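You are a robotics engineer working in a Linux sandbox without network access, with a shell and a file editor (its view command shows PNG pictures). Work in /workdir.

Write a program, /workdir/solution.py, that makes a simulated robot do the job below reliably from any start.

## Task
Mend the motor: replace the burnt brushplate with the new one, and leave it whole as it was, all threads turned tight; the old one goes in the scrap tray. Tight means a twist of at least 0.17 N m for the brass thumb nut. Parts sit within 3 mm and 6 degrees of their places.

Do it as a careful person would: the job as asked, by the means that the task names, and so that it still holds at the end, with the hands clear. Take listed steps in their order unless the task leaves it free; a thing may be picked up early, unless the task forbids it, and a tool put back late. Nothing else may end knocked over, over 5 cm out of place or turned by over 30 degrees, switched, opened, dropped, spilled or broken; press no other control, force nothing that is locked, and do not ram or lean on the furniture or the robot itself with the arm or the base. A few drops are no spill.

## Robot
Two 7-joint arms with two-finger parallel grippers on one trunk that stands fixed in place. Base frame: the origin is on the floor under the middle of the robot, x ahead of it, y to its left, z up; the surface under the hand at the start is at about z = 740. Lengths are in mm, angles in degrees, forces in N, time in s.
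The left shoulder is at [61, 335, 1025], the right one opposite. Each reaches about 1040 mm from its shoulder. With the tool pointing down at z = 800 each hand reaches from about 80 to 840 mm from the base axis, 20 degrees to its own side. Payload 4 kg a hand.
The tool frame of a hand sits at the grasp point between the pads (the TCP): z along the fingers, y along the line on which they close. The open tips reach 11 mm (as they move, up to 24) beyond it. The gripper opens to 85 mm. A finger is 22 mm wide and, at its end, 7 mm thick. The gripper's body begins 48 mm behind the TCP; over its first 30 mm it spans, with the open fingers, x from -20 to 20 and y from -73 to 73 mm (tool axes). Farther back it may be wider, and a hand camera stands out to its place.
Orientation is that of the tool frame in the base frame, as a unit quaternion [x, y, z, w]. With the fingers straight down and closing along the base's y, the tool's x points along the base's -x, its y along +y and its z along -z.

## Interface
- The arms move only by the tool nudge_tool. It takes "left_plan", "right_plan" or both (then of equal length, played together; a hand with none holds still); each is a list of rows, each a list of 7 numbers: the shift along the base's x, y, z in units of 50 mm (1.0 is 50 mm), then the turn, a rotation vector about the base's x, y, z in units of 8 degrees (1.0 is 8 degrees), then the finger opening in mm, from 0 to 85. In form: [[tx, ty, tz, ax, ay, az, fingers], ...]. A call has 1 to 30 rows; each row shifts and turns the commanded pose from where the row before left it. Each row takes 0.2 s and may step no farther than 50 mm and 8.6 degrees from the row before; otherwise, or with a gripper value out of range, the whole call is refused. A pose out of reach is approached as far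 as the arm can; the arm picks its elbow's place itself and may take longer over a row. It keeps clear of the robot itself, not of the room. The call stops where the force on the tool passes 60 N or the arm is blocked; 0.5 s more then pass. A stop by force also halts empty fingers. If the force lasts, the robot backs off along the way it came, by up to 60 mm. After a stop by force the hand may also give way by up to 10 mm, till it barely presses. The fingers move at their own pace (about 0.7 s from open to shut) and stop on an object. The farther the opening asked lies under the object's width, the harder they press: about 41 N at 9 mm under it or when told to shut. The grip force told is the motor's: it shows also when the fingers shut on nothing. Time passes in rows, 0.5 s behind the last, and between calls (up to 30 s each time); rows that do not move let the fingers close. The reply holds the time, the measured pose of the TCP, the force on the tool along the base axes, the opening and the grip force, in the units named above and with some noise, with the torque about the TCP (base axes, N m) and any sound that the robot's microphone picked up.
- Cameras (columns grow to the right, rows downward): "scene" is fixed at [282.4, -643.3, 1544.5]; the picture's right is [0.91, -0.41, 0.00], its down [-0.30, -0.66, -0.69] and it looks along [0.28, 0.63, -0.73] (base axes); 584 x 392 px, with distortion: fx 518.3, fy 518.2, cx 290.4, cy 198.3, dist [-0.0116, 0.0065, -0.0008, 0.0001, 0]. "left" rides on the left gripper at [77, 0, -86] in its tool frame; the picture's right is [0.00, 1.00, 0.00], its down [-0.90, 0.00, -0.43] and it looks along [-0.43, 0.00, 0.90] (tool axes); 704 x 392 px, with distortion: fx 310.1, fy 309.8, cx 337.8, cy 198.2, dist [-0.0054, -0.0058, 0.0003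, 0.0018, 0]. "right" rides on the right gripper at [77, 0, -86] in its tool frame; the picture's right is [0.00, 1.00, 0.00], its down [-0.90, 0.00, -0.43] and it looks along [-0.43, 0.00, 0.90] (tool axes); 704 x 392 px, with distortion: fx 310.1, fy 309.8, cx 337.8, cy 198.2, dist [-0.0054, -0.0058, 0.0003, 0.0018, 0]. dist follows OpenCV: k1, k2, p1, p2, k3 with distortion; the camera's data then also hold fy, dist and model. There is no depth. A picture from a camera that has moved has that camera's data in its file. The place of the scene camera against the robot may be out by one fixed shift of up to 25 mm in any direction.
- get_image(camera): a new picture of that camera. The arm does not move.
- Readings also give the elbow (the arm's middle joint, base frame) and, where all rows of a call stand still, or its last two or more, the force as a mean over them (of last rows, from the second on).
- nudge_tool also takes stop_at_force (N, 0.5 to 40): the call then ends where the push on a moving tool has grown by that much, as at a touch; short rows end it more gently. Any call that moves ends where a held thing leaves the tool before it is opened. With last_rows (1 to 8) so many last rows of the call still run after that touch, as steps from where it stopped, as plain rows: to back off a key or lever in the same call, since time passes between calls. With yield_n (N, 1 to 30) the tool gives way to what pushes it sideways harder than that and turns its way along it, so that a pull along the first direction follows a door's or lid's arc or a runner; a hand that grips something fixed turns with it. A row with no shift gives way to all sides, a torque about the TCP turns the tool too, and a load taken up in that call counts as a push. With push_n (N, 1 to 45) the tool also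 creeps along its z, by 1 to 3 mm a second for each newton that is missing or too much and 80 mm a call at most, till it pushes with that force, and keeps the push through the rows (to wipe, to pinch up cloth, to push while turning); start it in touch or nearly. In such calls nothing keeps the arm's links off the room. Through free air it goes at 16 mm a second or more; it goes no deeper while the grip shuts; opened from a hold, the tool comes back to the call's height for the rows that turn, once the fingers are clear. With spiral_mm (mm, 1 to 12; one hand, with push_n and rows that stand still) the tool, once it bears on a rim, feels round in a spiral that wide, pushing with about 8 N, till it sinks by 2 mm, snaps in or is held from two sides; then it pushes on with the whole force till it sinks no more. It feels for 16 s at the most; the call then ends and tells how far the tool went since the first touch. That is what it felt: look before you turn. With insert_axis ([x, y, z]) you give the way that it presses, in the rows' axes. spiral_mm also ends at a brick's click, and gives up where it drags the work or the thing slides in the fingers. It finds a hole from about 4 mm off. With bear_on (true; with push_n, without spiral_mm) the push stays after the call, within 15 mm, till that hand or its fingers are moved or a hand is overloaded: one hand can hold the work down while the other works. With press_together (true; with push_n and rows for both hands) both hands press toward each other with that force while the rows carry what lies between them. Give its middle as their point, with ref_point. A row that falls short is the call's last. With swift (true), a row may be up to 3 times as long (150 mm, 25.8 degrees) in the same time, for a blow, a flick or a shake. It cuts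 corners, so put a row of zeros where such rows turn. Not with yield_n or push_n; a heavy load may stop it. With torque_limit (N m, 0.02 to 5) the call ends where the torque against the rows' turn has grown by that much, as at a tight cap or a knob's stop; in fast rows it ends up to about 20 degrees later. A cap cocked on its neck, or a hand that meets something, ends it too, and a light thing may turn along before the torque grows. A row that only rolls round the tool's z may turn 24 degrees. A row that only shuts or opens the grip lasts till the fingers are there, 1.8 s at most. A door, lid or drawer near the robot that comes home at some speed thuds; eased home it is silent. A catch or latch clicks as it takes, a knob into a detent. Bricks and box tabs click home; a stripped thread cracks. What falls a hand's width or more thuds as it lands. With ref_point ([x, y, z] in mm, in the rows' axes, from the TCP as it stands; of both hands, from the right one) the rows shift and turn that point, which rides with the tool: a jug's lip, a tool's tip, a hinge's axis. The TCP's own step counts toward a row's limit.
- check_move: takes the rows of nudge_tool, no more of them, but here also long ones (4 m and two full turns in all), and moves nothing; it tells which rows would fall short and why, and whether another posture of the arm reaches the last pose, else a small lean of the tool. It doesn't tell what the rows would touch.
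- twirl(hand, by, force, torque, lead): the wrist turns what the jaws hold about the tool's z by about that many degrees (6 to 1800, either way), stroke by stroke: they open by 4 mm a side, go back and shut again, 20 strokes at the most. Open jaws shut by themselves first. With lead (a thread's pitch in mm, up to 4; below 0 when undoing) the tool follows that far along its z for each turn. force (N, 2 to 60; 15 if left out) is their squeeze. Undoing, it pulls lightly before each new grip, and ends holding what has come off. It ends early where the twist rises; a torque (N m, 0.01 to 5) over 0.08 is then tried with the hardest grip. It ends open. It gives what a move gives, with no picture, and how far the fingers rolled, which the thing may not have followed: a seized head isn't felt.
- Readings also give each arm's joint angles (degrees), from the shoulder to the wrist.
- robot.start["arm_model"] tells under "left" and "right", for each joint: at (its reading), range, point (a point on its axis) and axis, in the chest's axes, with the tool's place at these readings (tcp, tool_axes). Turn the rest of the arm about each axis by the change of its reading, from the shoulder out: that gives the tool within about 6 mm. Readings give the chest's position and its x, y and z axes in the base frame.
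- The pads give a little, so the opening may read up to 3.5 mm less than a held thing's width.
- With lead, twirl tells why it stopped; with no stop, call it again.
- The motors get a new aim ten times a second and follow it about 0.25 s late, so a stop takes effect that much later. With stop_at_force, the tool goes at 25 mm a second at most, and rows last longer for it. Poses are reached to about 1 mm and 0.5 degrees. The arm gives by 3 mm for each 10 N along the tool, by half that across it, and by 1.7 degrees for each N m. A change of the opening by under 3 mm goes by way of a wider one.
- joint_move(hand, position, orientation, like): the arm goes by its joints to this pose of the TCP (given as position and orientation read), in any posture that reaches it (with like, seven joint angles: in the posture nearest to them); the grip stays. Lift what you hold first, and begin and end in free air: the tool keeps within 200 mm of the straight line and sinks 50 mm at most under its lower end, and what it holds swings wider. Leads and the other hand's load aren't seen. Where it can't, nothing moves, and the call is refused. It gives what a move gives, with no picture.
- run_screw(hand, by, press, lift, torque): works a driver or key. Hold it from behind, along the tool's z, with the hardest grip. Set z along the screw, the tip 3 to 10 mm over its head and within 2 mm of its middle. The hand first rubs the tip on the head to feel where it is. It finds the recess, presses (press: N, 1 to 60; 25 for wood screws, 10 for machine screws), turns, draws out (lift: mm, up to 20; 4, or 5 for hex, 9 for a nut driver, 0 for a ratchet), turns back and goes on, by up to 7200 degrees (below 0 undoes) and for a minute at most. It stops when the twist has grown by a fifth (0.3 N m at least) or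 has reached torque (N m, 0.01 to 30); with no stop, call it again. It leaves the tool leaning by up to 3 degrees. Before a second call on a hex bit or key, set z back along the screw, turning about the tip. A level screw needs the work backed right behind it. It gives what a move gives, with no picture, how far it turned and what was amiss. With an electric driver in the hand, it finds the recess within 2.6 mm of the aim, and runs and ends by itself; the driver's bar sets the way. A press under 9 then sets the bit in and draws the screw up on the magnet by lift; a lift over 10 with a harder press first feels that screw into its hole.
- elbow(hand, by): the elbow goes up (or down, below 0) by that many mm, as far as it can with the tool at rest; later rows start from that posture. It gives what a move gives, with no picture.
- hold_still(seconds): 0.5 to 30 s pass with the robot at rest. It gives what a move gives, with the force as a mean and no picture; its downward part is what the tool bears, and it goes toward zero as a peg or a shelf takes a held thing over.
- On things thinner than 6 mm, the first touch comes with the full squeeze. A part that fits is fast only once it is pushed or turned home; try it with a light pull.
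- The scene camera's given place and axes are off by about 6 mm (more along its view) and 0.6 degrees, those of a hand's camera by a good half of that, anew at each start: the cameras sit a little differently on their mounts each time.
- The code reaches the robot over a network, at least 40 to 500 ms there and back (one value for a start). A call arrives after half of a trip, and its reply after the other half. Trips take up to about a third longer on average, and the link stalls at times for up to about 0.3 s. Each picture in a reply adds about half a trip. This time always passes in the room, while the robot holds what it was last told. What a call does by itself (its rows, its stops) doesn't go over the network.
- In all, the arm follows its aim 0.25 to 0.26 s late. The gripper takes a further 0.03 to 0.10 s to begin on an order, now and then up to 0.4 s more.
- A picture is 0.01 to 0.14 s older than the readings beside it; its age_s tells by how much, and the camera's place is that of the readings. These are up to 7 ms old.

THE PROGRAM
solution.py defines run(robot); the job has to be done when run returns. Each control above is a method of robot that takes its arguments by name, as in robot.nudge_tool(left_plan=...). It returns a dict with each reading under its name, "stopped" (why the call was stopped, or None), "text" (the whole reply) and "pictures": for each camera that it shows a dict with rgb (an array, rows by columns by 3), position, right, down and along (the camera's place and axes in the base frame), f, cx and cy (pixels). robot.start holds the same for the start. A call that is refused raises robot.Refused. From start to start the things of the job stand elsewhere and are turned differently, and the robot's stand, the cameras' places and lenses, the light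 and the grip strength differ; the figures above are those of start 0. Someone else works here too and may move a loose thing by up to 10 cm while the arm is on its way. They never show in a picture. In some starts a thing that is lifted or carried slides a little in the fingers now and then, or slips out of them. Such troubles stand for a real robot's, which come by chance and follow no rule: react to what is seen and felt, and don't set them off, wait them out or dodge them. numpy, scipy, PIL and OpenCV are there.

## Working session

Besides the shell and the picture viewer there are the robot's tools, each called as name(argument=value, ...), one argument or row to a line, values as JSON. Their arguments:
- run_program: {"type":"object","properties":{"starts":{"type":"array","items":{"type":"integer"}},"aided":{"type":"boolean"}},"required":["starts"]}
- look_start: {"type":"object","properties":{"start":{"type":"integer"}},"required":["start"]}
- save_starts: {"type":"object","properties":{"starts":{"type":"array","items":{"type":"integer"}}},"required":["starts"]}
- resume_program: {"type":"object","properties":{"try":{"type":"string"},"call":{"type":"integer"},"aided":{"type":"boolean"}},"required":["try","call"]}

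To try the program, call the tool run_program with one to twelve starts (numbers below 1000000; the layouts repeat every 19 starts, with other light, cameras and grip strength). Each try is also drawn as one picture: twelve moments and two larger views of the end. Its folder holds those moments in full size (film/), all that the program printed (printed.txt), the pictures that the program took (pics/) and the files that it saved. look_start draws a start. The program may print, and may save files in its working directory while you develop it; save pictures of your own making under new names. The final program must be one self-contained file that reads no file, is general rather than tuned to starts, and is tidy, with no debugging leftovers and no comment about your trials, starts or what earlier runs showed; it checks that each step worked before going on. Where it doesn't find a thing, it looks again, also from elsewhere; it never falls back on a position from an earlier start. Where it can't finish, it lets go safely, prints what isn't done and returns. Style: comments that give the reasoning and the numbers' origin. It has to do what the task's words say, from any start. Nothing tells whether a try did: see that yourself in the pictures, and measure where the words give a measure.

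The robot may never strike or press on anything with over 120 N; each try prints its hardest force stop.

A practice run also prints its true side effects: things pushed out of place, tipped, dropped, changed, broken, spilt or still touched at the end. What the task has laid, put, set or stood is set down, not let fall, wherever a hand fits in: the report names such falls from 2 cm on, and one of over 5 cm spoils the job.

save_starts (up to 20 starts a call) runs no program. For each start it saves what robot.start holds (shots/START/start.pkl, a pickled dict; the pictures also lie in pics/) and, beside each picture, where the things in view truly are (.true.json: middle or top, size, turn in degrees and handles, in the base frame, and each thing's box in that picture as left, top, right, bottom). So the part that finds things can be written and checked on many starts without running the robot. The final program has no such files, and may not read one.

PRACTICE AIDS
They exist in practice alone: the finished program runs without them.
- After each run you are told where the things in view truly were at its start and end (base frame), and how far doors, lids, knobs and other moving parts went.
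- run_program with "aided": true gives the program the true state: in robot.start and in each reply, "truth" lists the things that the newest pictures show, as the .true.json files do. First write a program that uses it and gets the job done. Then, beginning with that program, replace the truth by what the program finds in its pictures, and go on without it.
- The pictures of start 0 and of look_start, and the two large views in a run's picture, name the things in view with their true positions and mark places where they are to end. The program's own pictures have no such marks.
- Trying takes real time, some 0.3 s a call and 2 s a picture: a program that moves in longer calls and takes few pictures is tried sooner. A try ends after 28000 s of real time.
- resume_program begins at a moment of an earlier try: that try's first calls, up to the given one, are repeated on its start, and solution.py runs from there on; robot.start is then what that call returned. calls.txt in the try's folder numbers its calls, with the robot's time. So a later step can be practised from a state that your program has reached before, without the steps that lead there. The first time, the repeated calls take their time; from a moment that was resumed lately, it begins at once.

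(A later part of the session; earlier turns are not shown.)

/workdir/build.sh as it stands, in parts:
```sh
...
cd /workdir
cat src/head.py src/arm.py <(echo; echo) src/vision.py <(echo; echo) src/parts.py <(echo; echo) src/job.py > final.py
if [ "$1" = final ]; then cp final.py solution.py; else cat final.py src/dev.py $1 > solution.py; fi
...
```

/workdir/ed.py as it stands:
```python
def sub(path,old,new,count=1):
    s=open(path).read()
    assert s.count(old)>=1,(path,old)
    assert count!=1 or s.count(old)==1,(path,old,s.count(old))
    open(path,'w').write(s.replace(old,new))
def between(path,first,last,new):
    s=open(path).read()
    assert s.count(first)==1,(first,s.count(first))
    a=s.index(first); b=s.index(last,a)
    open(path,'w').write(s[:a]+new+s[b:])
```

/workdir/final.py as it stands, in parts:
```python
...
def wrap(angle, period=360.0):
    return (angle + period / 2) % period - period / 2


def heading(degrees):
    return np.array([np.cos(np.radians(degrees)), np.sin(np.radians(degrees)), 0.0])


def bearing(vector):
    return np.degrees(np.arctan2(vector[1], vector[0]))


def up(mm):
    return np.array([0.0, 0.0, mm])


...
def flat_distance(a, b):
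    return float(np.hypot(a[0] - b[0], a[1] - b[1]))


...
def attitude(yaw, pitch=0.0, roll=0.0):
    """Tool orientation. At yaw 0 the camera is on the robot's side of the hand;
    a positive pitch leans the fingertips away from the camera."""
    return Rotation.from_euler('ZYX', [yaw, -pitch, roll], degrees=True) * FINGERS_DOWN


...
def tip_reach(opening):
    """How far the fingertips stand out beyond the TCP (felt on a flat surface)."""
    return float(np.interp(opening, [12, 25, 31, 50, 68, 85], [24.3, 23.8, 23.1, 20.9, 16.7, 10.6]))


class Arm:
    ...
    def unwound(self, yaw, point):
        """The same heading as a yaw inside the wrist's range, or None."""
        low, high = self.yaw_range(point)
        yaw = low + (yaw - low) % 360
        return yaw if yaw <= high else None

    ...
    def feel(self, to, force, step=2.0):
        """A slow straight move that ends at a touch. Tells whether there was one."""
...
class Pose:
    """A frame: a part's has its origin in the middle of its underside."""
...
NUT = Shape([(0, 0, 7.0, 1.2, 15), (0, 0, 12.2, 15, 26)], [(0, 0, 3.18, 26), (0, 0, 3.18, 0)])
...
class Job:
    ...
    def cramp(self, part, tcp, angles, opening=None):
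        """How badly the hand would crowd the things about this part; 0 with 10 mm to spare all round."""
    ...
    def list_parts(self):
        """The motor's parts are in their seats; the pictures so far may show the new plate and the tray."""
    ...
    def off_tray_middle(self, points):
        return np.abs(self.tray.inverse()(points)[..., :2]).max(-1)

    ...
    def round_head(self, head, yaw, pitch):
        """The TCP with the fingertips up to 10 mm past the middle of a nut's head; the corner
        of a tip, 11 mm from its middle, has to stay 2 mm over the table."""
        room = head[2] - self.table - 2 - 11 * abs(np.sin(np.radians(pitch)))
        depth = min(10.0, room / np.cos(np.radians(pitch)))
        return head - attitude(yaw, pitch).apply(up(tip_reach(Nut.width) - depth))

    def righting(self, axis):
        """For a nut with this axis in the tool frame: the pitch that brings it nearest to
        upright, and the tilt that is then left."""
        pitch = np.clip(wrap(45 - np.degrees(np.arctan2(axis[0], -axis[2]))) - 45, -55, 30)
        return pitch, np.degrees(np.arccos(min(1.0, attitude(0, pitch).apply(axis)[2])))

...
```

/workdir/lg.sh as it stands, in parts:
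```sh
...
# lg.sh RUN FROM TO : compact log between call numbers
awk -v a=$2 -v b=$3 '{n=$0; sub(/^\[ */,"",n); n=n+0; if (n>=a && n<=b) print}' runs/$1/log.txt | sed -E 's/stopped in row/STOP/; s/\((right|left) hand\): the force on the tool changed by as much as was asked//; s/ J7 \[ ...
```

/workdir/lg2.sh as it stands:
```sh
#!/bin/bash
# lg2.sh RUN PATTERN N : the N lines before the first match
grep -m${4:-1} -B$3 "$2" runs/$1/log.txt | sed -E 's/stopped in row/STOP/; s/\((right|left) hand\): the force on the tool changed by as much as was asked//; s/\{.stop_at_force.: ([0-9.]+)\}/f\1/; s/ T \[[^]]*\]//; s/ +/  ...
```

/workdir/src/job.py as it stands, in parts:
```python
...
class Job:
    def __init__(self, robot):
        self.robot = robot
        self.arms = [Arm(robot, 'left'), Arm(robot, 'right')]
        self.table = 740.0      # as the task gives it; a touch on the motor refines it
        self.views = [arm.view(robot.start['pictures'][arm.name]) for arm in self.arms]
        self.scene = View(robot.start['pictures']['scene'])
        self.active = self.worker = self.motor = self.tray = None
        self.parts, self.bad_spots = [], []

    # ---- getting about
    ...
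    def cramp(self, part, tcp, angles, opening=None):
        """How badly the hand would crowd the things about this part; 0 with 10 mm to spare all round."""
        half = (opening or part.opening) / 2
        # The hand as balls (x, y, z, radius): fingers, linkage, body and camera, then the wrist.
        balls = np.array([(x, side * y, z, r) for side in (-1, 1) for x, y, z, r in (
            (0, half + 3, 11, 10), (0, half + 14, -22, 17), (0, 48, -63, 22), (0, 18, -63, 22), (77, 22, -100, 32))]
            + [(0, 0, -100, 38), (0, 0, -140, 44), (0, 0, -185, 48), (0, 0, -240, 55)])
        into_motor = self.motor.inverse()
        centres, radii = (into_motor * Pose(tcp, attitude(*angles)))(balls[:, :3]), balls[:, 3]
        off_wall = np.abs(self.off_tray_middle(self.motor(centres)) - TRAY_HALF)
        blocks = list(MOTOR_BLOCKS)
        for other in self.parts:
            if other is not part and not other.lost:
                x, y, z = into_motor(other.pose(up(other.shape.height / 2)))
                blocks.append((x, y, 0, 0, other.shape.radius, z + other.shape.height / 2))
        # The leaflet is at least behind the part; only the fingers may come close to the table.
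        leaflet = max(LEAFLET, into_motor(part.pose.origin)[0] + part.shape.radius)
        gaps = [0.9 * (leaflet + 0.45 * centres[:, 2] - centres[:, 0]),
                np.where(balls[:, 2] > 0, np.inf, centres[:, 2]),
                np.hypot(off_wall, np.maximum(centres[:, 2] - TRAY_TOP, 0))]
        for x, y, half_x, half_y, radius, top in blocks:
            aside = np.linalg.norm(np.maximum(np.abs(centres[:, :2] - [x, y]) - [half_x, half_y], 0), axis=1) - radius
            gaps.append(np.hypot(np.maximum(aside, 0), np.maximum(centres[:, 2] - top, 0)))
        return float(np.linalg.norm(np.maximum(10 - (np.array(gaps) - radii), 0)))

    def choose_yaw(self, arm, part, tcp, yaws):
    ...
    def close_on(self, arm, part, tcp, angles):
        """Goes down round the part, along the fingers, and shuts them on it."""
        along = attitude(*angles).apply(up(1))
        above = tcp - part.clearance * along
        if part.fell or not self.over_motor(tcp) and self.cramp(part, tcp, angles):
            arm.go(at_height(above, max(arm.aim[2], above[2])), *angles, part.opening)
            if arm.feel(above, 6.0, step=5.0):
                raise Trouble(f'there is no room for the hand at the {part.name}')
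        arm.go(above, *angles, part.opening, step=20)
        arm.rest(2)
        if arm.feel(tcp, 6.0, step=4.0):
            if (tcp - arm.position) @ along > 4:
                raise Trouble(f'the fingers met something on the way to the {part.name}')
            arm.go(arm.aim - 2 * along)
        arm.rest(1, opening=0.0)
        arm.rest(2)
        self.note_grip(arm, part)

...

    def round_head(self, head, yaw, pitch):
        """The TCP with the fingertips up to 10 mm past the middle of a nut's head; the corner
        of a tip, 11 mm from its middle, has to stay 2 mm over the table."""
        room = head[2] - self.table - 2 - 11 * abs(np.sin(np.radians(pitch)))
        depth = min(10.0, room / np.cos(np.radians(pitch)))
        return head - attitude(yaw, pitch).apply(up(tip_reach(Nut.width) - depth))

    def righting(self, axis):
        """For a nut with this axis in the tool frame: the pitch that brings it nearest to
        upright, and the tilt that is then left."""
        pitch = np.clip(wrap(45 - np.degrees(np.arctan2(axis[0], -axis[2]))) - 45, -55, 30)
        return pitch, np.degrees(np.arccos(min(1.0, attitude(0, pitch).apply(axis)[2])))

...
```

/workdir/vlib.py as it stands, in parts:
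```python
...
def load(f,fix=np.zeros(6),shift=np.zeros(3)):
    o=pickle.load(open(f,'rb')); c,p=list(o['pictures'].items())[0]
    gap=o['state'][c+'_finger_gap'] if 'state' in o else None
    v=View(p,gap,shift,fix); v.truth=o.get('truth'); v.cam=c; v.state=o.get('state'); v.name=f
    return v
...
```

```bash
cd /workdir; for r in 12 1 10; do echo == $r; ./lg2.sh 036_start$r "TROUBLE.*left the tool" 14 | cut -c1-200; done; echo == 14; ./lg2.sh 036_start14 "TROUBLE.*left the tool" 12 | cut -c1-200;
```

```text
== 12
[110 216.1] nudge r 3 [476. 36.1 862.2] d [ 1.1 0.1 -0.9] [87.6 15.2 0.2] F [-0.5, -0.9, -0.1] gap 85.2 0.2 J7 [ 91. -3. 42. -126.]
[110 216.1] < lean_over ('right', (array([474.9, 36. , 768. ]), (np.float64(-272.3868095703044), 15)), True)
[111 217.7] nudge r 5 [476.7 30.7 784.4] d [ 2. -0.6 -1.2] [87.6 15.2 0.2] F [1.0, 0.4, -0.5] gap 37.7 0.1 J7 [ 94. -4. 32. -124.]
[112 218.7] nudge r 2 [476.7 30.7 784.5] d [ 1.8 -0.5 -1. ] [87.6 15.2 0.2] F [0.4, 0.1, 0.7] gap 37.7 0.0 J7 [ 94. -4. 31. -124.]
[113 220.3] nudge r 5 f6.0 [475.3 36.2 767.3] d [ 0.4 0.2 -0.7] [87.6 15.1 0.3] F [-0.7, -0.6, -0.8] gap 37.7 0.0 J7 [ 94. -4. 30. -124.]
[114 221.3] nudge r 1 [475.3 36.2 767.4] d [ 0.2 0.1 -0.2] [87.6 15.1 0.3] F [0.2, 0.0, 0.5] gap 24.0 37.4 J7 [ 94. -4. 30. -124.]
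[115 222.3] nudge r 2 [475.3 36.2 767.4] d [ 0.2 0.1 -0.2] [87.6 15.1 0.3] F [0.4, -0.2, 0.4] gap 24.0 37.2 J7 [ 94. -4. 30. -124.]
[115 222.3] > lift right nut
[116 223.3] nudge r 2 f20.0 [475.6 35.7 775. ] d [ 0.5 -0.4 -0. ] [87.6 15.1 0.3] F [0.6, 0.0, -0.1] gap 24.0 37.0 J7 [ 94. -4. 30. -124.]
[117 225.1] nudge r 6 [474.7 36.8 912.5] d [-0.6 0.9 2.4] [87.4 -0.3 -0. ] F [0.7, 0.1, 0.5] gap 24.0 36.7 J7 [ 74. 4. 66. -137.]
[117 225.1] > stand_up right nut
[117 225.1] > lean_over
[118 230.3] nudge r 23 [444.3 -32.3 910.3] d [ 0.6 -0.8 0.2] [-96.2 -0.1 0.1] F [-0.1, 0.7, 0.3] gap 0.0 29.8 J7 [89. 35. 66. 17.] heard: thud
[120 231.2] nudge r 8 [445.1 -32.8 910.3] d [ 1.4 -1.3 47.2] [-96.2 -0.1 0.1] F [1.1, -0.5, 0.1] gap 0.0 30.2 J7 [89. 35. 66. 17.] STOP 1 (right hand): the held thing left the tool
[120 231.2] TROUBLE right arm STOP 1 (right hand): the held thing left the tool
== 1
[429 769.5] nudge r 2 [472.5 103. 861.9] d [-0.5 -0.1 -1. ] [-47.3 -15. -0.2] F [0.8, 0.6, -0.3] gap 38.1 0.0 J7 [67. -6. 64. 94.]
[430 773.5] nudge r 16 f6.0 [473.2 103.3 786. ] d [0.2 0.2 0.5] [-47.3 -15. -0.2] F [0.1, -0.4, -0.2] gap 38.1 0.2 J7 [70. -5. 56. 96.]
[431 774.8] nudge r 2 [473.2 103.3 785.6] d [0.2 0.2 0.1] [-47.3 -15. -0.2] F [0.6, 0.0, -0.6] gap 38.1 0.0 J7 [70. -5. 56. 96.]
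[432 775.9] nudge r 2 [473.2 103.3 785.6] d [0.2 0.2 0.1] [-47.3 -15. -0.2] F [0.3, -0.3, 0.4] gap 38.1 0.0 J7 [70. -5. 56. 96.]
[433 777.6] nudge r 5 f6.0 [470.6 108.1 768.4] d [0.8 1.5 0.5] [-47.3 -15. -0.2] F [0.0, -0.2, -0.4] gap 38.1 0.0 J7 [70. -5. 54. 96.]
[434 778.9] nudge r 1 [470.7 108. 768.7] d [0.6 0.7 0.6] [-47.3 -15. -0.2] F [-0.7, 0.0, -0.6] gap 23.7 38.4 J7 [70. -5. 54. 96.]
[435 780.0] nudge r 2 [470.7 107.9 768.7] d [0.6 0.6 0.6] [-47.3 -15. -0.2] F [0.2, -0.1, -0.4] gap 23.7 38.0 J7 [70. -5. 54. 96.]
[435 780.0] > lift right nut
[436 781.2] nudge r 2 f20.0 [470.1 107.1 776.6] d [-0. -0.2 1.1] [-47.3 -15. -0.2] F [0.5, 0.6, -0.3] gap 23.7 37.9 J7 [71. -5. 54. 96.]
[437 783.1] nudge r 6 [470.4 106.2 909.1] d [ 0.3 -1. -0.9] [-47.4 -0. 0.1] F [0.4, 0.7, -0.2] gap 23.7 37.9 J7 [63. 4. 71. 84.]
[437 783.1] > stand_up right nut
[437 783.1] > lean_over
[438 785.0] nudge r 6 [475.6 -94.4 910.4] d [-0.3 -1.4 0.4] [-74.4 -0. 0. ] F [-0.2, 0.6, -0.4] gap 0.2 28.4 J7 [92. -1. 58. 77.] heard: thud
[440 786.1] nudge r 3 [476.4 -96.1 910.3] d [ 0.5 -3.1 47.3] [-74.4 0.1 -0.2] F [1.2, -2.2, -1.4] gap 0.2 28.5 J7 [92. -1. 58. 77.] STOP 1 (right hand): the held thing left the tool
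[440 786.1] TROUBLE right arm STOP 1 (right hand): the held thing left the tool
== 10
[ 87 191.5] nudge l 2 [420.1 50.6 862.4] d [-0.3 0.1 -0.4] [ 68.9 -14.9 -0.2] F [-0.7, -0.5, -0.1] gap 38.3 0.1 J7 [104. -23. 45. 100.]
[ 88 195.3] nudge l 16 f6.0 [420.3 50.7 785.8] d [-0.1 0.2 0.5] [ 68.9 -14.9 -0.1] F [0.2, -0.2, 0.5] gap 38.3 0.0 J7 [108. -25. 34. 104.]
[ 89 196.2] nudge l 2 [420.6 50.6 786.1] d [0.2 0.1 0.8] [ 68.9 -14.9 -0.2] F [-0.3, 0.5, 0.2] gap 38.3 0.0 J7 [108. -25. 34. 104.]
[ 90 197.2] nudge l 2 [420.6 50.6 786.1] d [0.2 0.1 0.7] [ 68.9 -14.9 -0.2] F [-0.2, -0.2, 0.2] gap 38.3 0.0 J7 [108. -25. 34. 104.]
[ 91 198.8] nudge l 5 f6.0 [418.9 46.1 768.7] d [0.2 0. 1. ] [ 68.9 -14.9 -0.2] F [0.9, -0.9, 0.1] gap 38.3 0.1 J7 [108. -26. 31. 105.]
[ 92 199.8] nudge l 1 [418.8 46.2 768.6] d [0. 0.1 0.5] [ 68.9 -14.9 -0.2] F [0.2, 0.3, 0.3] gap 23.9 36.9 J7 [108. -26. 31. 105.]
[ 93 200.7] nudge l 2 [418.8 46.2 768.6] d [0. 0.1 0.5] [ 68.9 -14.9 -0.2] F [0.2, -0.1, 1.6] gap 23.9 37.2 J7 [108. -26. 31. 105.]
[ 93 200.7] > lift right nut
[ 94 201.7] nudge l 2 f20.0 [419.4 45.3 775.5] d [ 0.6 -0.8 -0. ] [ 68.9 -14.9 -0.2] F [0.4, 0.1, -0.5] gap 23.9 37.0 J7 [108. -25. 32. 104.]
[ 95 203.5] nudge l 6 [419.4 45.9 910.2] d [0.4 0.1 0.4] [69.1 0.3 -0.1] F [-0.6, 1.0, -1.2] gap 23.9 37.0 J7 [96. -7. 56. 79.]
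[ 95 203.5] > stand_up right nut
[ 95 203.5] > lean_over
[ 96 205.1] nudge l 5 [424.6 194.4 910.3] d [-0.7 0.5 0.5] [82.9 -0.2 -0. ] F [-0.3, 0.1, -0.2] gap 0.0 29.8 J7 [110. -9. 51. 86.] heard: thud
[ 98 205.9] nudge l 3 [424.7 194.1 910.1] d [-0.6 0.2 47.3] [82.8 -0.1 0.1] F [1.0, 0.2, -0.1] gap 0.0 29.4 J7 [110. -9. 51. 86.] STOP 1 (left hand): the held thing left the tool
[ 98 205.9] TROUBLE left arm STOP 1 (left hand): the held thing left the tool
== 14
[606 942.6] nudge r 5 [ 506.6 -192.3 864.4] d [2.7 0.3 1.6] [102.5 30.1 -0.5] F [-0.5, 0.4, 0.0] gap 84.9 0.1 J7 [ 99. -55. 72. -37.]
[606 942.6] < lean_over ('right', (array([ 503.9, -192.6, 767.9]), (np.float64(-258.09632820072676), 30)), True)
[607 943.6] nudge r 2 [ 508.6 -200.9 864.4] d [2.8 0.6 1.5] [102.4 30. -0.6] F [0.6, 0.2, -0.1] gap 38.3 0.1 J7 [ 98. -54. 73. -36.]
[608 947.4] nudge r 16 f6.0 [ 508.5 -201. 783.3] d [ 2.7 0.5 -0.5] [102.5 30.1 -0.5] F [0.7, -0.6, 1.1] gap 38.3 0.1 J7 [101. -61. 66. -28.]
[609 948.3] nudge r 2 [ 506.4 -201.5 784. ] d [0.6 0. 0.2] [102.4 30. -0.6] F [-0.4, 0.2, -0.1] gap 38.3 0.0 J7 [101. -61. 66. -28.]
[610 949.3] nudge r 2 [ 506.3 -201.5 783.9] d [0.5 0. 0.1] [102.4 30. -0.6] F [0.1, -0.1, 0.0] gap 38.3 0.0 J7 [101. -61. 66. -28.]
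[611 950.9] nudge r 5 f6.0 [ 504.5 -192.3 767.4] d [ 0.6 0.3 -0.5] [102.5 30.1 -0.5] F [-0.4, 0.2, 0.1] gap 38.3 0.1 J7 [102. -63. 64. -26.]
[612 952.1] nudge r 1 [ 504.5 -192.3 767.3] d [ 0.3 0.2 -0.4] [102.5 30.1 -0.5] F [-0.8, -0.2, -0.1] gap 23.9 33.6 J7 [102. -63. 64. -26.]
[613 953.0] nudge r 2 [ 504.5 -192.3 767.3] d [ 0.3 0.2 -0.4] [102.5 30.1 -0.5] F [0.5, -0.5, -0.3] gap 23.9 33.9 J7 [102. -63. 64. -26.]
[613 953.0] > lift right nut
[614 954.0] nudge r 2 f20.0 [ 504.3 -192.7 774.8] d [ 0.1 -0.2 -0.3] [102.4 30. -0.6] F [0.2, 0.4, -0.1] gap 23.9 33.8 J7 [102. -62. 65. -27.]
[615 956.1] nudge r 6 [ 504.8 -192.3 911.6] d [0.6 0.3 1.8] [101.9 0. -0.4] F [-0.3, -0.1, 0.5] gap 0.0 27.2 J7 [ 96. -33. 64. -65.] STOP 6 (right hand): the held thing left the tool
[615 956.1] TROUBLE right arm STOP 6 (right hand): the held thing left the tool
```

```bash
cd /workdir; for r in 8 9; do echo == $r; n=$(grep -n "TROUBLE the fingers met" runs/036_start$r/log.txt | head -1 | cut -d: -f1); sed -n "$((n-$([ $r = 8 ] && echo 45 || echo 16))),\$p" runs/036_start$r/log.txt | grep -v "picture\|> " | sed -E 's/stopped in row/STOP/; s/\((right|left) hand\): the force on the tool changed by as much as was asked//; s/\{.stop_at_force.: ([0-9.]+)\}/f\1/; s/ T \[[^]]*\]//; s/ J7 \[[^]]*\]//; s/ d \[[^]]*\]//; s/ +/ /g' | cut -c1-170; done
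```

```text
== 8
[299 498.6] nudge r 5 [548.8 -90.4 863.3] [-32.6 29.9 -0.1] F [0.3, -0.9, -0.1] gap 85.1 0.1
[299 498.6] < lean_over ('right', (array([548.2, -90.6, 768. ]), (np.float64(-32.40344149636877), 30)), True)
[300 499.6] nudge r 2 [540.8 -86. 862.7] [-32.9 30.1 0.3] F [0.1, 0.7, 0.5] gap 38.5 0.1
[301 503.4] nudge r 16 f6.0 [540.9 -85.6 784.5] [-32.9 30.1 0.3] F [-0.7, -0.3, -0.4] gap 38.5 0.0
[302 504.4] nudge r 2 [541.2 -86. 783.5] [-32.9 30.1 0.3] F [0.6, 0.0, 0.3] gap 38.5 0.1
[303 505.4] nudge r 2 [541.2 -86. 783.5] [-32.9 30.1 0.3] F [-0.5, -0.4, 0.0] gap 38.5 0.1
[304 507.0] nudge r 5 f6.0 [548.4 -91.5 767.6] [-32.9 30.1 0.3] F [0.8, -0.3, -0.4] gap 38.5 0.0
[305 508.2] nudge r 1 [548.4 -91.3 767.3] [-32.9 30.1 0.3] F [0.2, 0.3, -0.5] gap 23.9 33.9
[306 509.3] nudge r 2 [548.4 -91.3 767.3] [-32.9 30.1 0.3] F [-0.2, -0.2, -0.8] gap 23.9 33.7
[307 510.4] nudge r 2 f20.0 [548.3 -91. 775.2] [-32.9 30. 0.3] F [0.6, -0.3, -1.0] gap 23.9 33.4
[308 512.2] nudge r 6 [547.5 -90.4 910.1] [-32.6 -0.1 0.1] F [-0.3, 0.1, -0.8] gap 23.9 33.4
[309 514.4] nudge r 8 [ 595.7 -170.8 909.1] [-87. 0.2 0.2] F [-1.4, 0.0, -0.5] gap 23.9 34.0
[311 516.3] nudge r 6 [ 595.4 -170.9 862.8] [-87.1 -40.4 -0.3] F [-0.1, 0.4, -0.4] gap 0.0 25.2
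[311 516.3] < lean_over ('right', (array([ 595.5, -170. , 772.6]), (np.float64(-86.8373495822659), np.float64(-40.36576880481337))), True)
[312 517.1] nudge r 4 [ 595.6 -171.4 861.5] [-87.2 -40.3 -0.5] F [0.8, -0.3, -1.4] gap 0.0 25.1 STOP 2 (right hand): the held thing left the tool
[312 517.1] TROUBLE right arm STOP 2 (right hand): the held thing left the tool
[313 518.4] nudge r 3 [ 595. -170.8 862.2] [-87.1 -40.4 -0.3] F [0.0, 0.3, 0.1] gap 0.0 25.3
[314 519.6] nudge r 1 [ 595. -170.8 862.2] [-87.1 -40.4 -0.3] F [0.1, -0.2, -0.1] gap 29.8 0.1
[315 521.4] nudge r 6 [ 595.7 -170.8 911.3] [-87.2 -0.3 0.2] F [0.0, 0.7, 0.2] gap 29.8 0.1
[316 524.4] nudge r 12 [ 569.3 -159.9 975.5] [ 0. -0.2 0.2] F [0.7, 0.7, -1.2] gap 85.2 0.0
[317 524.4] < hunt right nut: err [ 1.1 -0.4 -0.2] yaw 0.0 tilt 70.5 | true [559.0, -331.0, 751.0] -17.0 70
[318 527.0] nudge r 6 [ 554.2 -342. 911.3] [-22.1 -0.1 0.1] F [-0.4, 0.3, 0.0] gap 85.2 0.1
[319 528.4] nudge r 4 [ 555.2 -341.8 823.2] [-22. -0.1 -0. ] F [1.4, 0.3, 0.5] gap 85.2 0.1
[320 528.4] < confirm right nut: err [ 0.1 -0.6 -0.2] yaw 0.0 tilt 70.5 | true [559.0, -331.0, 751.0] -17.0 70
[321 530.1] nudge r 4 [ 555.8 -343.3 909.8] [-22.1 -0.1 0.1] F [0.6, 0.7, -0.3] gap 85.2 0.1
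[322 533.1] nudge r 12 [ 562.7 -321.9 910.6] [-111.8 -0.1 0.2] F [0.8, -0.4, -0.4] gap 85.2 0.0
[324 534.5] nudge r 3 [ 562.9 -321.3 863.1] [-111.4 14.9 0.2] F [0.2, 0.0, -0.4] gap 85.2 0.1
[324 534.5] < lean_over ('right', (array([ 563.1, -321.4, 767.8]), (np.float64(-111.45993777156286), 15)), True)
[325 535.5] nudge r 2 [ 564.6 -317.9 863.1] [-111.4 14.9 0.2] F [0.0, 0.0, 0.5] gap 38.0 0.1
[326 539.5] nudge r 16 f6.0 [ 564.5 -317.8 786.6] [-111.4 14.9 0.2] F [-0.5, 0.1, 0.0] gap 38.0 0.0
[327 540.5] nudge r 2 [ 565. -316.4 785.9] [-111.4 14.9 0.2] F [0.5, -0.6, 0.0] gap 38.0 0.1
[328 541.5] nudge r 2 [ 565. -316.4 785.9] [-111.4 14.9 0.2] F [-0.3, -0.6, -0.3] gap 38.0 0.0
[329 542.8] nudge r 5 f6.0 [ 564.1 -318.2 783.1] [-111.4 14.9 0.2] F [-0.4, 0.0, 0.7] gap 37.6 0.0 STOP 4 
[329 542.8] TROUBLE the fingers met something on the way to the right nut
[330 544.0] nudge r 3 [ 564.2 -318. 783.1] [-111.4 14.9 0.2] F [-0.4, -0.8, 1.5] gap 38.1 0.1
[331 545.8] nudge r 6 [ 565. -317.4 909.8] [-111.3 0.1 0.2] F [0.0, -0.7, -0.4] gap 38.1 0.0
[332 548.8] nudge r 12 [ 554.6 -343.2 909.2] [-21.6 -0.1 0.3] F [0.0, -0.1, -0.4] gap 84.8 0.1
[333 550.2] nudge r 4 [ 554.1 -343.4 821.6] [-21.6 -0.2 0.2] F [-0.1, 0.0, -0.4] gap 84.8 0.1
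[334 550.2] < confirm right nut: err [-0.1 -0.4 -0.2] yaw 0.0 tilt 70.5 | true [559.0, -331.0, 751.0] -17.0 70
[335 552.0] nudge r 4 [ 554.3 -343.3 910.2] [-21.6 -0.1 0.3] F [0.0, 0.3, 0.2] gap 84.8 0.1
[336 555.0] nudge r 12 [ 564.1 -320.4 909.6] [-111.8 -0.3 0. ] F [-0.5, -0.6, -0.7] gap 84.8 0.1
[338 556.3] nudge r 3 [ 563.3 -320.7 863.1] [-112. 14.8 0.1] F [0.4, -0.4, -0.7] gap 84.8 0.0
[338 556.3] < lean_over ('right', (array([ 562.9, -321.2, 767.8]), (np.float64(-111.81987832252554), 15)), True)
[339 557.3] nudge r 2 [ 565. -316.2 862.2] [-112. 14.8 0.1] F [0.3, 0.3, -0.2] gap 38.3 0.0
[340 561.1] nudge r 16 f6.0 [ 565.6 -317.1 785.6] [-112. 14.8 0.1] F [-0.2, -0.2, -0.2] gap 38.3 0.0
[341 562.1] nudge r 2 [ 565.1 -316.1 786. ] [-112. 14.8 0.1] F [0.5, 0.1, 0.1] gap 38.3 0.1
[342 563.2] nudge r 2 [ 565.1 -316.2 786. ] [-112. 14.8 0.1] F [-0.4, 0.3, -0.2] gap 38.3 0.0
[343 564.5] nudge r 5 f6.0 [ 564.1 -317.8 782.8] [-112. 14.8 0.3] F [-0.2, -0.3, 0.6] gap 38.3 0.0 STOP 4 
[343 564.5] TROUBLE the fingers met something on the way to the right nut
[344 565.7] nudge r 3 [ 564.2 -317.7 782.7] [-112. 14.8 0.3] F [0.3, -0.1, 1.1] gap 38.3 0.0
[345 567.5] nudge r 6 [ 563.9 -317.1 909.4] [-111.5 -0.3 0. ] F [0.2, -0.5, 0.2] gap 38.3 0.0
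[346 570.5] nudge r 12 [ 554.2 -342.3 908.9] [-21.7 -0.1 0.3] F [-0.3, -0.5, 0.3] gap 85.4 0.1
[347 571.9] nudge r 4 [ 554.3 -342.3 821.2] [-21.8 -0. 0.2] F [0.8, -0.4, -0.9] gap 85.4 0.0
[348 571.9] < confirm right nut: err [-0. -0.5 -0.2] yaw 0.0 tilt 70.5 | true [559.0, -331.0, 751.0] -17.0 70
[349 573.7] nudge r 4 [ 554.2 -342.8 908.8] [-21.8 -0.1 0.3] F [-0.2, 0.6, 0.3] gap 85.4 0.0
[350 576.7] nudge r 12 [ 563.4 -321.9 910. ] [-111.2 -0.3 -0.1] F [0.8, -1.2, 0.1] gap 85.4 0.0
[352 578.0] nudge r 3 [ 563.1 -321.9 861.5] [-111.3 14.6 0. ] F [0.4, 0.6, 0.4] gap 85.4 0.1
[352 578.0] < lean_over ('right', (array([ 562.9, -321.3, 767.8]), (np.float64(-111.2717527098032), 15)), True)
[353 579.0] nudge r 2 [ 564.8 -318. 862.4] [-111.4 14.7 -0. ] F [0.9, 0.5, -0.9] gap 38.6 0.2
[354 582.8] nudge r 16 f6.0 [ 565.2 -317.4 786. ] [-111.3 14.7 0.1] F [0.5, -0.4, 0.6] gap 38.6 0.0
[355 583.8] nudge r 2 [ 564.9 -317.2 785.7] [-111.4 14.7 -0. ] F [0.1, -0.1, -0.9] gap 38.6 0.1
[356 584.8] nudge r 2 [ 564.9 -317.2 785.7] [-111.4 14.7 -0. ] F [0.2, 0.1, 0.5] gap 38.6 0.2
[357 586.0] nudge r 5 f6.0 [ 564.1 -317.7 782.9] [-111.3 14.7 0.1] F [-0.3, -0.3, 0.1] gap 38.6 0.2 STOP 3 
[357 586.0] TROUBLE the fingers met something on the way to the right nut
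[358 587.8] nudge r 6 [ 564.5 -317.9 910. ] [-111.1 -0.1 0.5] F [-0.1, -0.6, -0.1] gap 38.6 0.0
[359 590.6] nudge r 10 [ 298.8 -500. 1069.7] [-40.6 -0.1 0.1] F [1.1, -1.0, 0.7] gap 85.3 0.1
== 9
[318 576.4] nudge l 4 [ 544.5 -151. 907.5] [-19.3 -0.1 -0.1] F [0.7, -0.3, -1.2] gap 85.4 0.0
[319 577.8] nudge l 4 [ 546.1 -151. 825.2] [-19.3 0. -0.1] F [-0.1, 0.4, 0.3] gap 85.4 0.1
[320 577.8] < confirm right nut: err [-0.2 -0.8 -0.2] yaw 0.0 tilt 70.5 | true [556.0, -142.0, 751.0] -175.0 70
[321 579.6] nudge l 4 [ 546.9 -152.8 910.7] [-19.3 0. -0.2] F [-0.3, 0.2, 0.0] gap 85.4 0.1
[322 582.0] nudge l 9 [ 565.1 -133.4 910.1] [42.8 -0. 0. ] F [0.0, 0.9, -0.9] gap 85.4 0.2
[324 583.8] nudge l 5 [ 565.8 -131.9 862.5] [ 42.6 -30.1 -0.1] F [0.2, 1.0, 0.9] gap 85.4 0.0
[324 583.8] < lean_over ('left', (array([ 567.2, -132.3, 768. ]), (np.float64(42.59793814969295), -30)), True)
[325 584.8] nudge l 2 [ 572.1 -124.9 863.4] [ 42.6 -30.1 -0.1] F [-0.4, 0.8, -1.1] gap 37.9 0.0
[326 588.6] nudge l 16 f6.0 [ 574.3 -126.1 785.8] [ 42.5 -30.3 -0.4] F [1.1, -0.2, 2.7] gap 38.0 1.2
[327 589.6] nudge l 2 [ 574.2 -126. 785.7] [ 42.5 -30.3 -0.4] F [0.9, 0.3, 3.2] gap 38.0 0.4
[328 590.6] nudge l 2 [ 574.2 -126. 785.7] [ 42.5 -30.3 -0.4] F [0.1, -1.0, 3.2] gap 38.0 0.7
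[329 591.9] nudge l 5 f6.0 [ 574.3 -125.7 783.8] [ 42.6 -30.1 -0.7] F [0.5, 1.3, 0.4] gap 37.6 0.1 STOP 3 
[329 591.9] TROUBLE the fingers met something on the way to the right nut
[330 593.1] nudge l 3 [ 573.8 -126. 784.4] [ 42.8 -30.2 -0.2] F [-0.1, -0.2, -0.2] gap 37.6 0.1
[331 594.9] nudge l 6 [ 573.6 -126.4 914.8] [42.8 0.2 -0.1] F [0.2, 0.5, 0.0] gap 37.6 0.0
[332 596.5] nudge l 5 [ 546.4 -151.5 911.9] [72.8 0.3 -0. ] F [0.1, -0.1, 0.3] gap 85.3 0.1
[333 597.9] nudge l 4 [ 548. -151.8 822.3] [72.8 0.2 0.1] F [-0.8, -0.7, -0.8] gap 85.3 0.1
[334 597.9] < confirm right nut: err [-0.2 -1.2 -0.2] yaw 0.0 tilt 70.5 | true [556.0, -142.0, 751.0] -175.0 70
[335 599.6] nudge l 4 [ 547.1 -151.8 911.4] [72.8 0.1 -0.1] F [-0.3, -0.2, 0.0] gap 85.3 0.0
[336 601.2] nudge l 5 [ 567.4 -133.3 910.4] [43. 0.2 -0.1] F [-0.4, -0.3, 0.4] gap 85.3 0.0
[338 603.0] nudge l 5 [ 567.1 -133.8 862.2] [ 42.7 -29.8 -0.2] F [-0.6, 0.4, 0.4] gap 85.3 0.0
[338 603.0] < lean_over ('left', (array([ 567.2, -132.6, 768. ]), (np.float64(42.99052551651679), -30)), True)
[339 604.0] nudge l 2 [ 573.2 -126.8 862. ] [ 42.7 -29.8 -0.2] F [-0.2, 0.3, 0.3] gap 38.6 0.1
[340 607.8] nudge l 16 f6.0 [ 573. -127.7 784.6] [ 42.7 -29.8 -0.2] F [0.1, -0.9, -0.6] gap 38.6 0.1
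[341 608.8] nudge l 2 [ 573.4 -127. 784.4] [ 42.7 -29.8 -0.2] F [0.2, 0.0, -0.5] gap 38.6 0.0
[342 609.8] nudge l 2 [ 573.3 -127.1 784.3] [ 42.7 -29.8 -0.2] F [-0.6, -0.3, 1.0] gap 38.6 0.0
[343 611.2] nudge l 5 f6.0 [ 571.4 -128.1 781.7] [ 42.8 -30. -0.3] F [0.5, 1.0, -0.8] gap 38.6 0.1 STOP 4 
[343 611.2] TROUBLE the fingers met something on the way to the right nut
[344 612.5] nudge l 3 [ 571.9 -127.2 781. ] [ 42.8 -30. -0.2] F [-0.4, 0.1, 0.6] gap 38.6 0.2
[345 615.0] nudge l 6 [ 571.8 -127.1 910.5] [43.2 0. 0.1] F [0.1, -0.1, 0.3] gap 38.6 0.0
[346 617.4] nudge l 5 [ 546.2 -151.6 910.2] [72.9 0.1 0.1] F [0.0, -0.5, 0.7] gap 85.1 0.1
[347 618.8] nudge l 4 [ 545.3 -151.2 822.4] [72.9 0.1 0.1] F [-0.4, 0.1, 0.2] gap 85.1 0.0
[348 618.8] < confirm right nut: err [-0.1 -0.5 -0.2] yaw 0.0 tilt 70.5 | true [555.0, -142.0, 751.0] -180.0 69
[349 620.6] nudge l 4 [ 546.7 -152.1 908.5] [72.9 0.1 0.1] F [0.2, -0.5, 0.3] gap 85.1 0.2
[350 622.3] nudge l 5 [ 567. -130.9 909.3] [44.6 0.1 -0. ] F [0.6, 0.3, 0.9] gap 85.1 0.1
[352 624.0] nudge l 5 [ 564.6 -130.7 862.2] [ 44.7 -30. -0.2] F [0.8, 0.3, -0.1] gap 85.1 0.2
[352 624.0] < lean_over ('left', (array([ 565.9, -131.5, 768. ]), (np.float64(44.87398378417174), -30)), True)
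[353 625.0] nudge l 2 [ 572.7 -123.7 861.8] [ 44.7 -30. -0.3] F [-0.1, 0.0, -0.4] gap 38.1 0.1
[354 629.0] nudge l 16 f6.0 [ 574. -125. 784.5] [ 44.7 -29.9 -0.2] F [0.4, -0.3, 0.8] gap 38.1 0.0
[355 630.0] nudge l 2 [ 573.3 -126. 784.6] [ 44.7 -30. -0.3] F [0.3, -0.2, -0.5] gap 38.1 0.1
[356 631.0] nudge l 2 [ 573.4 -126. 784.7] [ 44.7 -30. -0.3] F [-0.3, -0.2, 0.5] gap 38.1 0.1
[357 632.7] nudge l 5 f6.0 [ 568.1 -129.4 774.2] [ 44.7 -29.9 -0.2] F [-1.0, 0.5, 0.1] gap 38.1 0.2 STOP 5 
[357 632.7] TROUBLE the fingers met something on the way to the right nut
[358 633.9] nudge l 3 [ 568.3 -128.9 774.2] [ 44.6 -29.8 -0.2] F [-0.1, -1.2, -0.6] gap 38.1 0.0
[359 635.7] nudge l 6 [ 568.7 -128.9 911.4] [45.2 0.3 0.1] F [-0.6, 0.6, 0.1] gap 38.1 0.0
[360 638.1] nudge l 9 [ 545.6 -152.3 910.6] [-15.2 0.3 0. ] F [0.7, -0.6, -0.4] gap 85.2 0.0
[361 639.5] nudge l 4 [ 546.2 -150.7 818.6] [-15.1 0.2 0. ] F [0.9, 0.4, -0.4] gap 85.2 0.0
[362 639.5] < confirm right nut: err [-0.4 -0. -0.2] yaw 0.0 tilt 70.5 | true [550.0, -141.0, 751.0] 162.0 70
[363 641.1] nudge l 3 [ 542.5 -151.8 821.3] [-4.4 0.2 0. ] F [0.2, 0.4, 0.6] gap 85.2 0.1
[364 641.1] < confirm right nut: err [-0.6 0. -0.2] yaw 0.0 tilt 70.5 | true [550.0, -141.0, 751.0] 162.0 70
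[365 642.9] nudge l 4 [ 539.6 -152.6 911.5] [-4.4 0.3 0. ] F [1.0, -0.1, 0.1] gap 85.2 0.1
[366 644.5] nudge l 5 [ 552.1 -135.6 911.4] [-34.6 -0.3 0. ] F [1.5, 0.0, 0.1] gap 85.2 0.0
[368 645.8] nudge l 3 [ 552.8 -134.7 864.8] [-34.4 -0.3 0. ] F [0.6, -0.5, -0.9] gap 85.2 0.1
[368 645.8] < lean_over ('left', (array([ 553.4, -135.1, 767.2]), (np.float64(-34.404603958510606), 0)), True)
[369 647.2] nudge l 2 [ 552.6 -134.8 864.8] [-34.4 -0.3 0. ] F [-0.7, 0.1, -0.1] gap 37.7 0.0
[370 651.0] nudge l 16 f6.0 [ 553.1 -135.2 787.6] [-34.4 -0. 0.1] F [-0.6, 0.6, 2.7] gap 38.1 0.4
[371 652.0] nudge l 2 [ 553.2 -135.2 787.6] [-34.4 -0. 0.1] F [0.4, 1.0, 3.1] gap 38.1 0.4
[372 653.0] nudge l 2 [ 553.2 -135.2 787.6] [-34.4 -0. 0.1] F [-0.2, 1.1, 3.2] gap 38.1 0.5
[373 654.1] nudge l 5 f6.0 [ 554.5 -136. 787.6] [-34.3 0.3 0.3] F [0.4, 0.2, 1.0] gap 38.1 0.6 STOP 3 
[373 654.1] TROUBLE the fingers met something on the way to the right nut
[374 656.0] nudge l 6 [ 553.9 -134.3 907.6] [-34.4 0.2 0.1] F [-0.3, 0.7, -0.1] gap 37.6 0.0
[375 660.0] nudge l 17 [ 298.7 502.1 1069.4] [40.7 -0. -0.1] F [-0.6, 0.3, -0.4] gap 85.5 0.0
```

```bash
cd /workdir; cat vlib.py | head -40; cat > t54.py <<'E'
import pickle,sys,cv2,numpy as np
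from final import *
from vlib import *
np.set_printoptions(suppress=True,precision=1)
class R: start=pickle.load(open('shots/12/start.pkl','rb'))
def job_of(f):
    d=pickle.load(open(f,'rb'))
    j=Job(R); j.table=d['table']; j.motor=Pose(d['motor'][0],yaw=d['motor'][1]); j.views=[]; j.list_parts(); j.tray=Pose(d['tray'][0],yaw=d['tray'][1])
    for p,(n,pose,h) in zip(j.parts,d['parts']): p.pose=Pose(pose[0],Rotation.from_quat(pose[1])); p.lost=False
    cam=list(d['pictures'])[0]; j.worker=j.active=j.arms[cam=='right']
    return j,d,cv2.imdecode(d['pictures'][cam]['png'],1)
if __name__=='__main__':
  ims=[]
  for f in sys.argv[1:]:
    j,d,im=job_of(f); ims.append(im[...,::-1]); nut=j.nuts[0]; arm=j.worker
    print(f,d['tray'],nut.pose.origin,bearing(nut.pose.axis),[ (t['name'],t.get('top'),t.get('size'),t.get('yaw')) for t in d['truth'] if 'tray' in t['name']])
    head=nut.pose(nut.head); print('head off',j.off_tray_middle(head))
    yaws=[arm.unwound(bearing(nut.pose.axis)+t,head) for t in range(0,360,90)]
    rows=[]
    for lean in [(y,p) for y in yaws if y is not None for p in range(-30,31,15)]:
        pitch,left=j.righting(attitude(*lean).inv().apply(nut.pose.axis))
        c=j.cramp(nut,j.round_head(head,*lean),lean)
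        rows.append((c+0.2*left,*lean,c,pitch,left))
    print(np.array(sorted(rows))[:10])
  cv2.imwrite('v/a.png',np.hstack(ims))
E
python3 t54.py runs/036_start8/p334_confirm.pkl runs/036_start9/p334_confirm.pkl
```

```text
import pickle,glob,sys
exec(''.join(open('src/'+f+'.py').read() for f in ('head','arm','vision','parts')))
np.set_printoptions(suppress=True,precision=2,linewidth=160)
def load(f,fix=np.zeros(6),shift=np.zeros(3)):
    o=pickle.load(open(f,'rb')); c,p=list(o['pictures'].items())[0]
    gap=o['state'][c+'_finger_gap'] if 'state' in o else None
    v=View(p,gap,shift,fix); v.truth=o.get('truth'); v.cam=c; v.state=o.get('state'); v.name=f
    return v
def true(v,key):
    return [t for t in v.truth if key in t['name'] and 'centre' in t]
def draw(v,items,sc=3,box=None,mask=True):
    im=cv2.resize(np.ascontiguousarray(v.picture['rgb'][...,::-1]),None,fx=sc,fy=sc,interpolation=cv2.INTER_CUBIC)
    if mask:
        cs,_=cv2.findContours(cv2.resize(v.usable,None,fx=sc,fy=sc,interpolation=0),cv2.RETR_LIST,cv2.CHAIN_APPROX_SIMPLE); cv2.drawContours(im,cs,-1,(255,128,0),1)
    allp=[]
    for sh,po in items:
        pts,px,n=v.outline(sh,po)
        if not len(px): continue
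        off,w=v.snap(px,n,2); allp.append(px)
        for q,o,ww in zip(px,off,w):
            cv2.circle(im,tuple(np.round((q+.5)*sc-.5).astype(int)),1,(0,255,0) if abs(o)<1 and ww>.2 else (0,0,255),-1)
    if box:
        c=(np.vstack(allp).mean(0) if allp else np.array([352,196]))*sc
        im=cv2.getRectSubPix(im,(box,box),tuple(map(float,np.round(c))))
    cv2.putText(im,getattr(v,'name','')[-26:],(4,14),0,.45,(0,255,255),1)
    return im
def sheet(ims,cols,out='v/a.png'):
    ims=list(ims)
    while len(ims)%cols: ims.append(ims[0]*0)
    cv2.imwrite(out,np.vstack([np.hstack(ims[k:k+cols]) for k in range(0,len(ims),cols)]))

def shift_of(files):
    d=[]
    for f in files:
        o=pickle.load(open(f,'rb')); c,p=list(o['pictures'].items())[0]
        d.append(np.array(o['state'][c+'_position'])-tool_by_camera(p).origin)
    return np.mean(d,0)
def circle_fit(items,x,y,r,z,shape,reach=2.5,fixz=False,name='',sel=None):
    """items: (view,pose); fits radius and height of one circle"""
    a=np.linspace(0,2*np.pi,120,endpoint=False); u=np.c_[np.cos(a),np.sin(a),0*a]; t=np.c_[-np.sin(a),np.cos(a),0*a]
runs/036_start8/p334_confirm.pkl (array([ 668.9, -319.8,  743.9]), 72.9794692993164) [ 554.6 -343.   746.5] 68.54006222843714 [('scrap tray', [667.0, -317.0, 744.0], [134.0, 134.0], -107.0), ('scrap tray', None, [140.0, 140.0, 25.0], -107.0)]
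head off 101.03799460373318
[[  11.4 -111.5   15.    11.3  -55.     0.5]
 [  12.  -111.5   30.    12.   -40.5    0. ]
 [  14.1 -201.5  -15.     0.   -15.    70.5]
 [  14.1 -201.5   15.     0.    15.    70.5]
 [  14.1  -21.5   30.     0.    30.    70.5]
 [  14.1 -201.5  -30.     0.   -30.    70.5]
 [  14.1 -201.5    0.     0.     0.    70.5]
 [  14.1  -21.5  -15.     0.   -15.    70.5]
 [  14.1  -21.5    0.     0.     0.    70.5]
 [  14.1  -21.5   15.     0.    15.    70.5]]
runs/036_start9/p334_confirm.pkl (array([ 637.7, -200.9,  743.9]), 75.65067291259766) [ 546.7 -151.1  746.5] 42.59793814969295 [('scrap tray', [634.0, -199.0, 744.0], [134.0, 134.0], -103.0), ('scrap tray', None, [140.0, 140.0, 25.0], -103.0)]
head off 89.94854559696398
[[ 22.   42.6 -30.   19.9  30.   10.5]
 [ 23.7 132.6 -30.    9.6 -30.   70.5]
 [ 24.1  42.6 -15.   19.   30.   25.5]
 [ 24.2 222.6 -15.   18.1 -55.   30.5]
 [ 24.5 222.6   0.   21.4 -55.   15.5]
 [ 25.3 132.6 -15.   11.2 -15.   70.5]
 [ 26.4 132.6   0.   12.3   0.   70.5]
 [ 26.6 222.6 -30.   17.5 -55.   45.5]
 [ 26.7  42.6   0.   18.6  30.   40.5]
 [ 27.2 132.6  15.   13.1  15.   70.5]]
```

View /workdir/v/a.png

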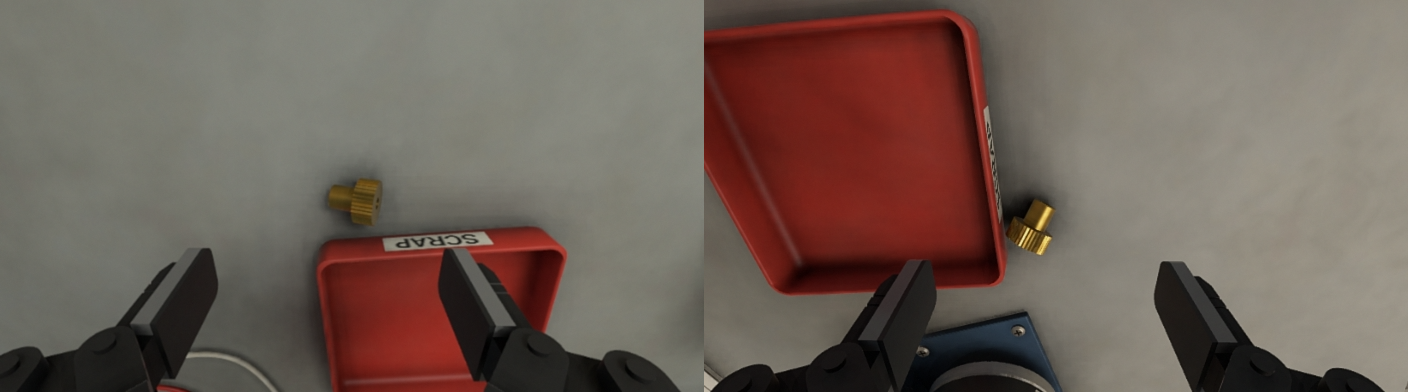

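```bash
cd /workdir; python3 - <<'E'
from ed import *
sub('src/job.py', '''        self.parts, self.bad_spots = [], []
''', '''        self.parts, self.bad_spots, self.bad_grips = [], [], []
''')
sub('src/job.py', '''        """How badly the hand would crowd the things about this part; 0 with 10 mm to spare all round."""
''', '''        """How badly the hand would crowd the things about this part; 0 with 10 mm to spare all round.
        Each time that the fingers were stopped on their way to such a grip counts as 5 mm less."""
''')
sub('src/job.py', '''        return float(np.linalg.norm(np.maximum(10 - (np.array(gaps) - radii), 0)))
''', '''        stops = sum(flat_distance(tcp, place) < 20 and abs(wrap(angles[0] - yaw, 180)) < 25
                    for place, yaw in self.bad_grips)
        return float(np.linalg.norm(np.maximum(10 - (np.array(gaps) - radii), 0))) + 5 * stops
''')
sub('src/job.py', '''            if (tcp - arm.position) @ along > 4:
''', '''            if (tcp - arm.position) @ along > 4:
                self.bad_grips.append((tcp, angles[0]))
''')
sub('src/job.py', '''            if arm.feel(above, 6.0, step=5.0):
''', '''            if arm.feel(above, 6.0, step=5.0):
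                self.bad_grips.append((tcp, angles[0]))
''')
between('src/job.py', '    def round_head(', '    def righting(', '''    def round_head(self, nut, yaw, pitch):
        """The TCP with the fingertips up to 10 mm past the middle of a nut's head; the corner of a
        tip, 11 mm from its middle, has to stay 2 mm over the table. The whole nut lies midway
        between the pads. Where room is short, it may be 7 mm off their middle."""
        head, across = nut.pose(nut.head), heading(yaw + 90)
        room = head[2] - self.table - 2 - 11 * abs(np.sin(np.radians(pitch)))
        depth = min(10.0, room / np.cos(np.radians(pitch)))
        tcp = head - attitude(yaw, pitch).apply(up(tip_reach(nut.width) - depth))
        tcp += across * (across @ (nut.pose(up(NUT.height / 2)) - head))
        return min((tcp + off * heading(yaw) for off in (0, -7, 7)),
                   key=lambda point: max(self.cramp(nut, point, (yaw, pitch)), 3))

''')
E
sed -n '/def round_head/,/def lean_over/p' src/job.py; cat ed.py
```

```text
    def round_head(self, nut, yaw, pitch):
        """The TCP with the fingertips up to 10 mm past the middle of a nut's head; the corner of a
        tip, 11 mm from its middle, has to stay 2 mm over the table. The whole nut lies midway
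        between the pads. Where room is short, it may be 7 mm off their middle."""
        head, across = nut.pose(nut.head), heading(yaw + 90)
        room = head[2] - self.table - 2 - 11 * abs(np.sin(np.radians(pitch)))
        depth = min(10.0, room / np.cos(np.radians(pitch)))
        tcp = head - attitude(yaw, pitch).apply(up(tip_reach(nut.width) - depth))
        tcp += across * (across @ (nut.pose(up(NUT.height / 2)) - head))
        return min((tcp + off * heading(yaw) for off in (0, -7, 7)),
                   key=lambda point: max(self.cramp(nut, point, (yaw, pitch)), 3))

    def righting(self, axis):
        """For a nut with this axis in the tool frame: the pitch that brings it nearest to
        upright, and the tilt that is then left."""
        pitch = np.clip(wrap(45 - np.degrees(np.arctan2(axis[0], -axis[2]))) - 45, -55, 30)
        return pitch, np.degrees(np.arccos(min(1.0, attitude(0, pitch).apply(axis)[2])))

    def lean_over(self, arm, tcp, angles):
def sub(path,old,new,count=1):
    s=open(path).read()
    assert s.count(old)>=1,(path,old)
    assert count!=1 or s.count(old)==1,(path,old,s.count(old))
    open(path,'w').write(s.replace(old,new))
def between(path,first,last,new):
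    s=open(path).read()
    assert s.count(first)==1,(first,s.count(first))
    a=s.index(first); b=s.index(last,a)
    open(path,'w').write(s[:a]+new+s[b:])
```

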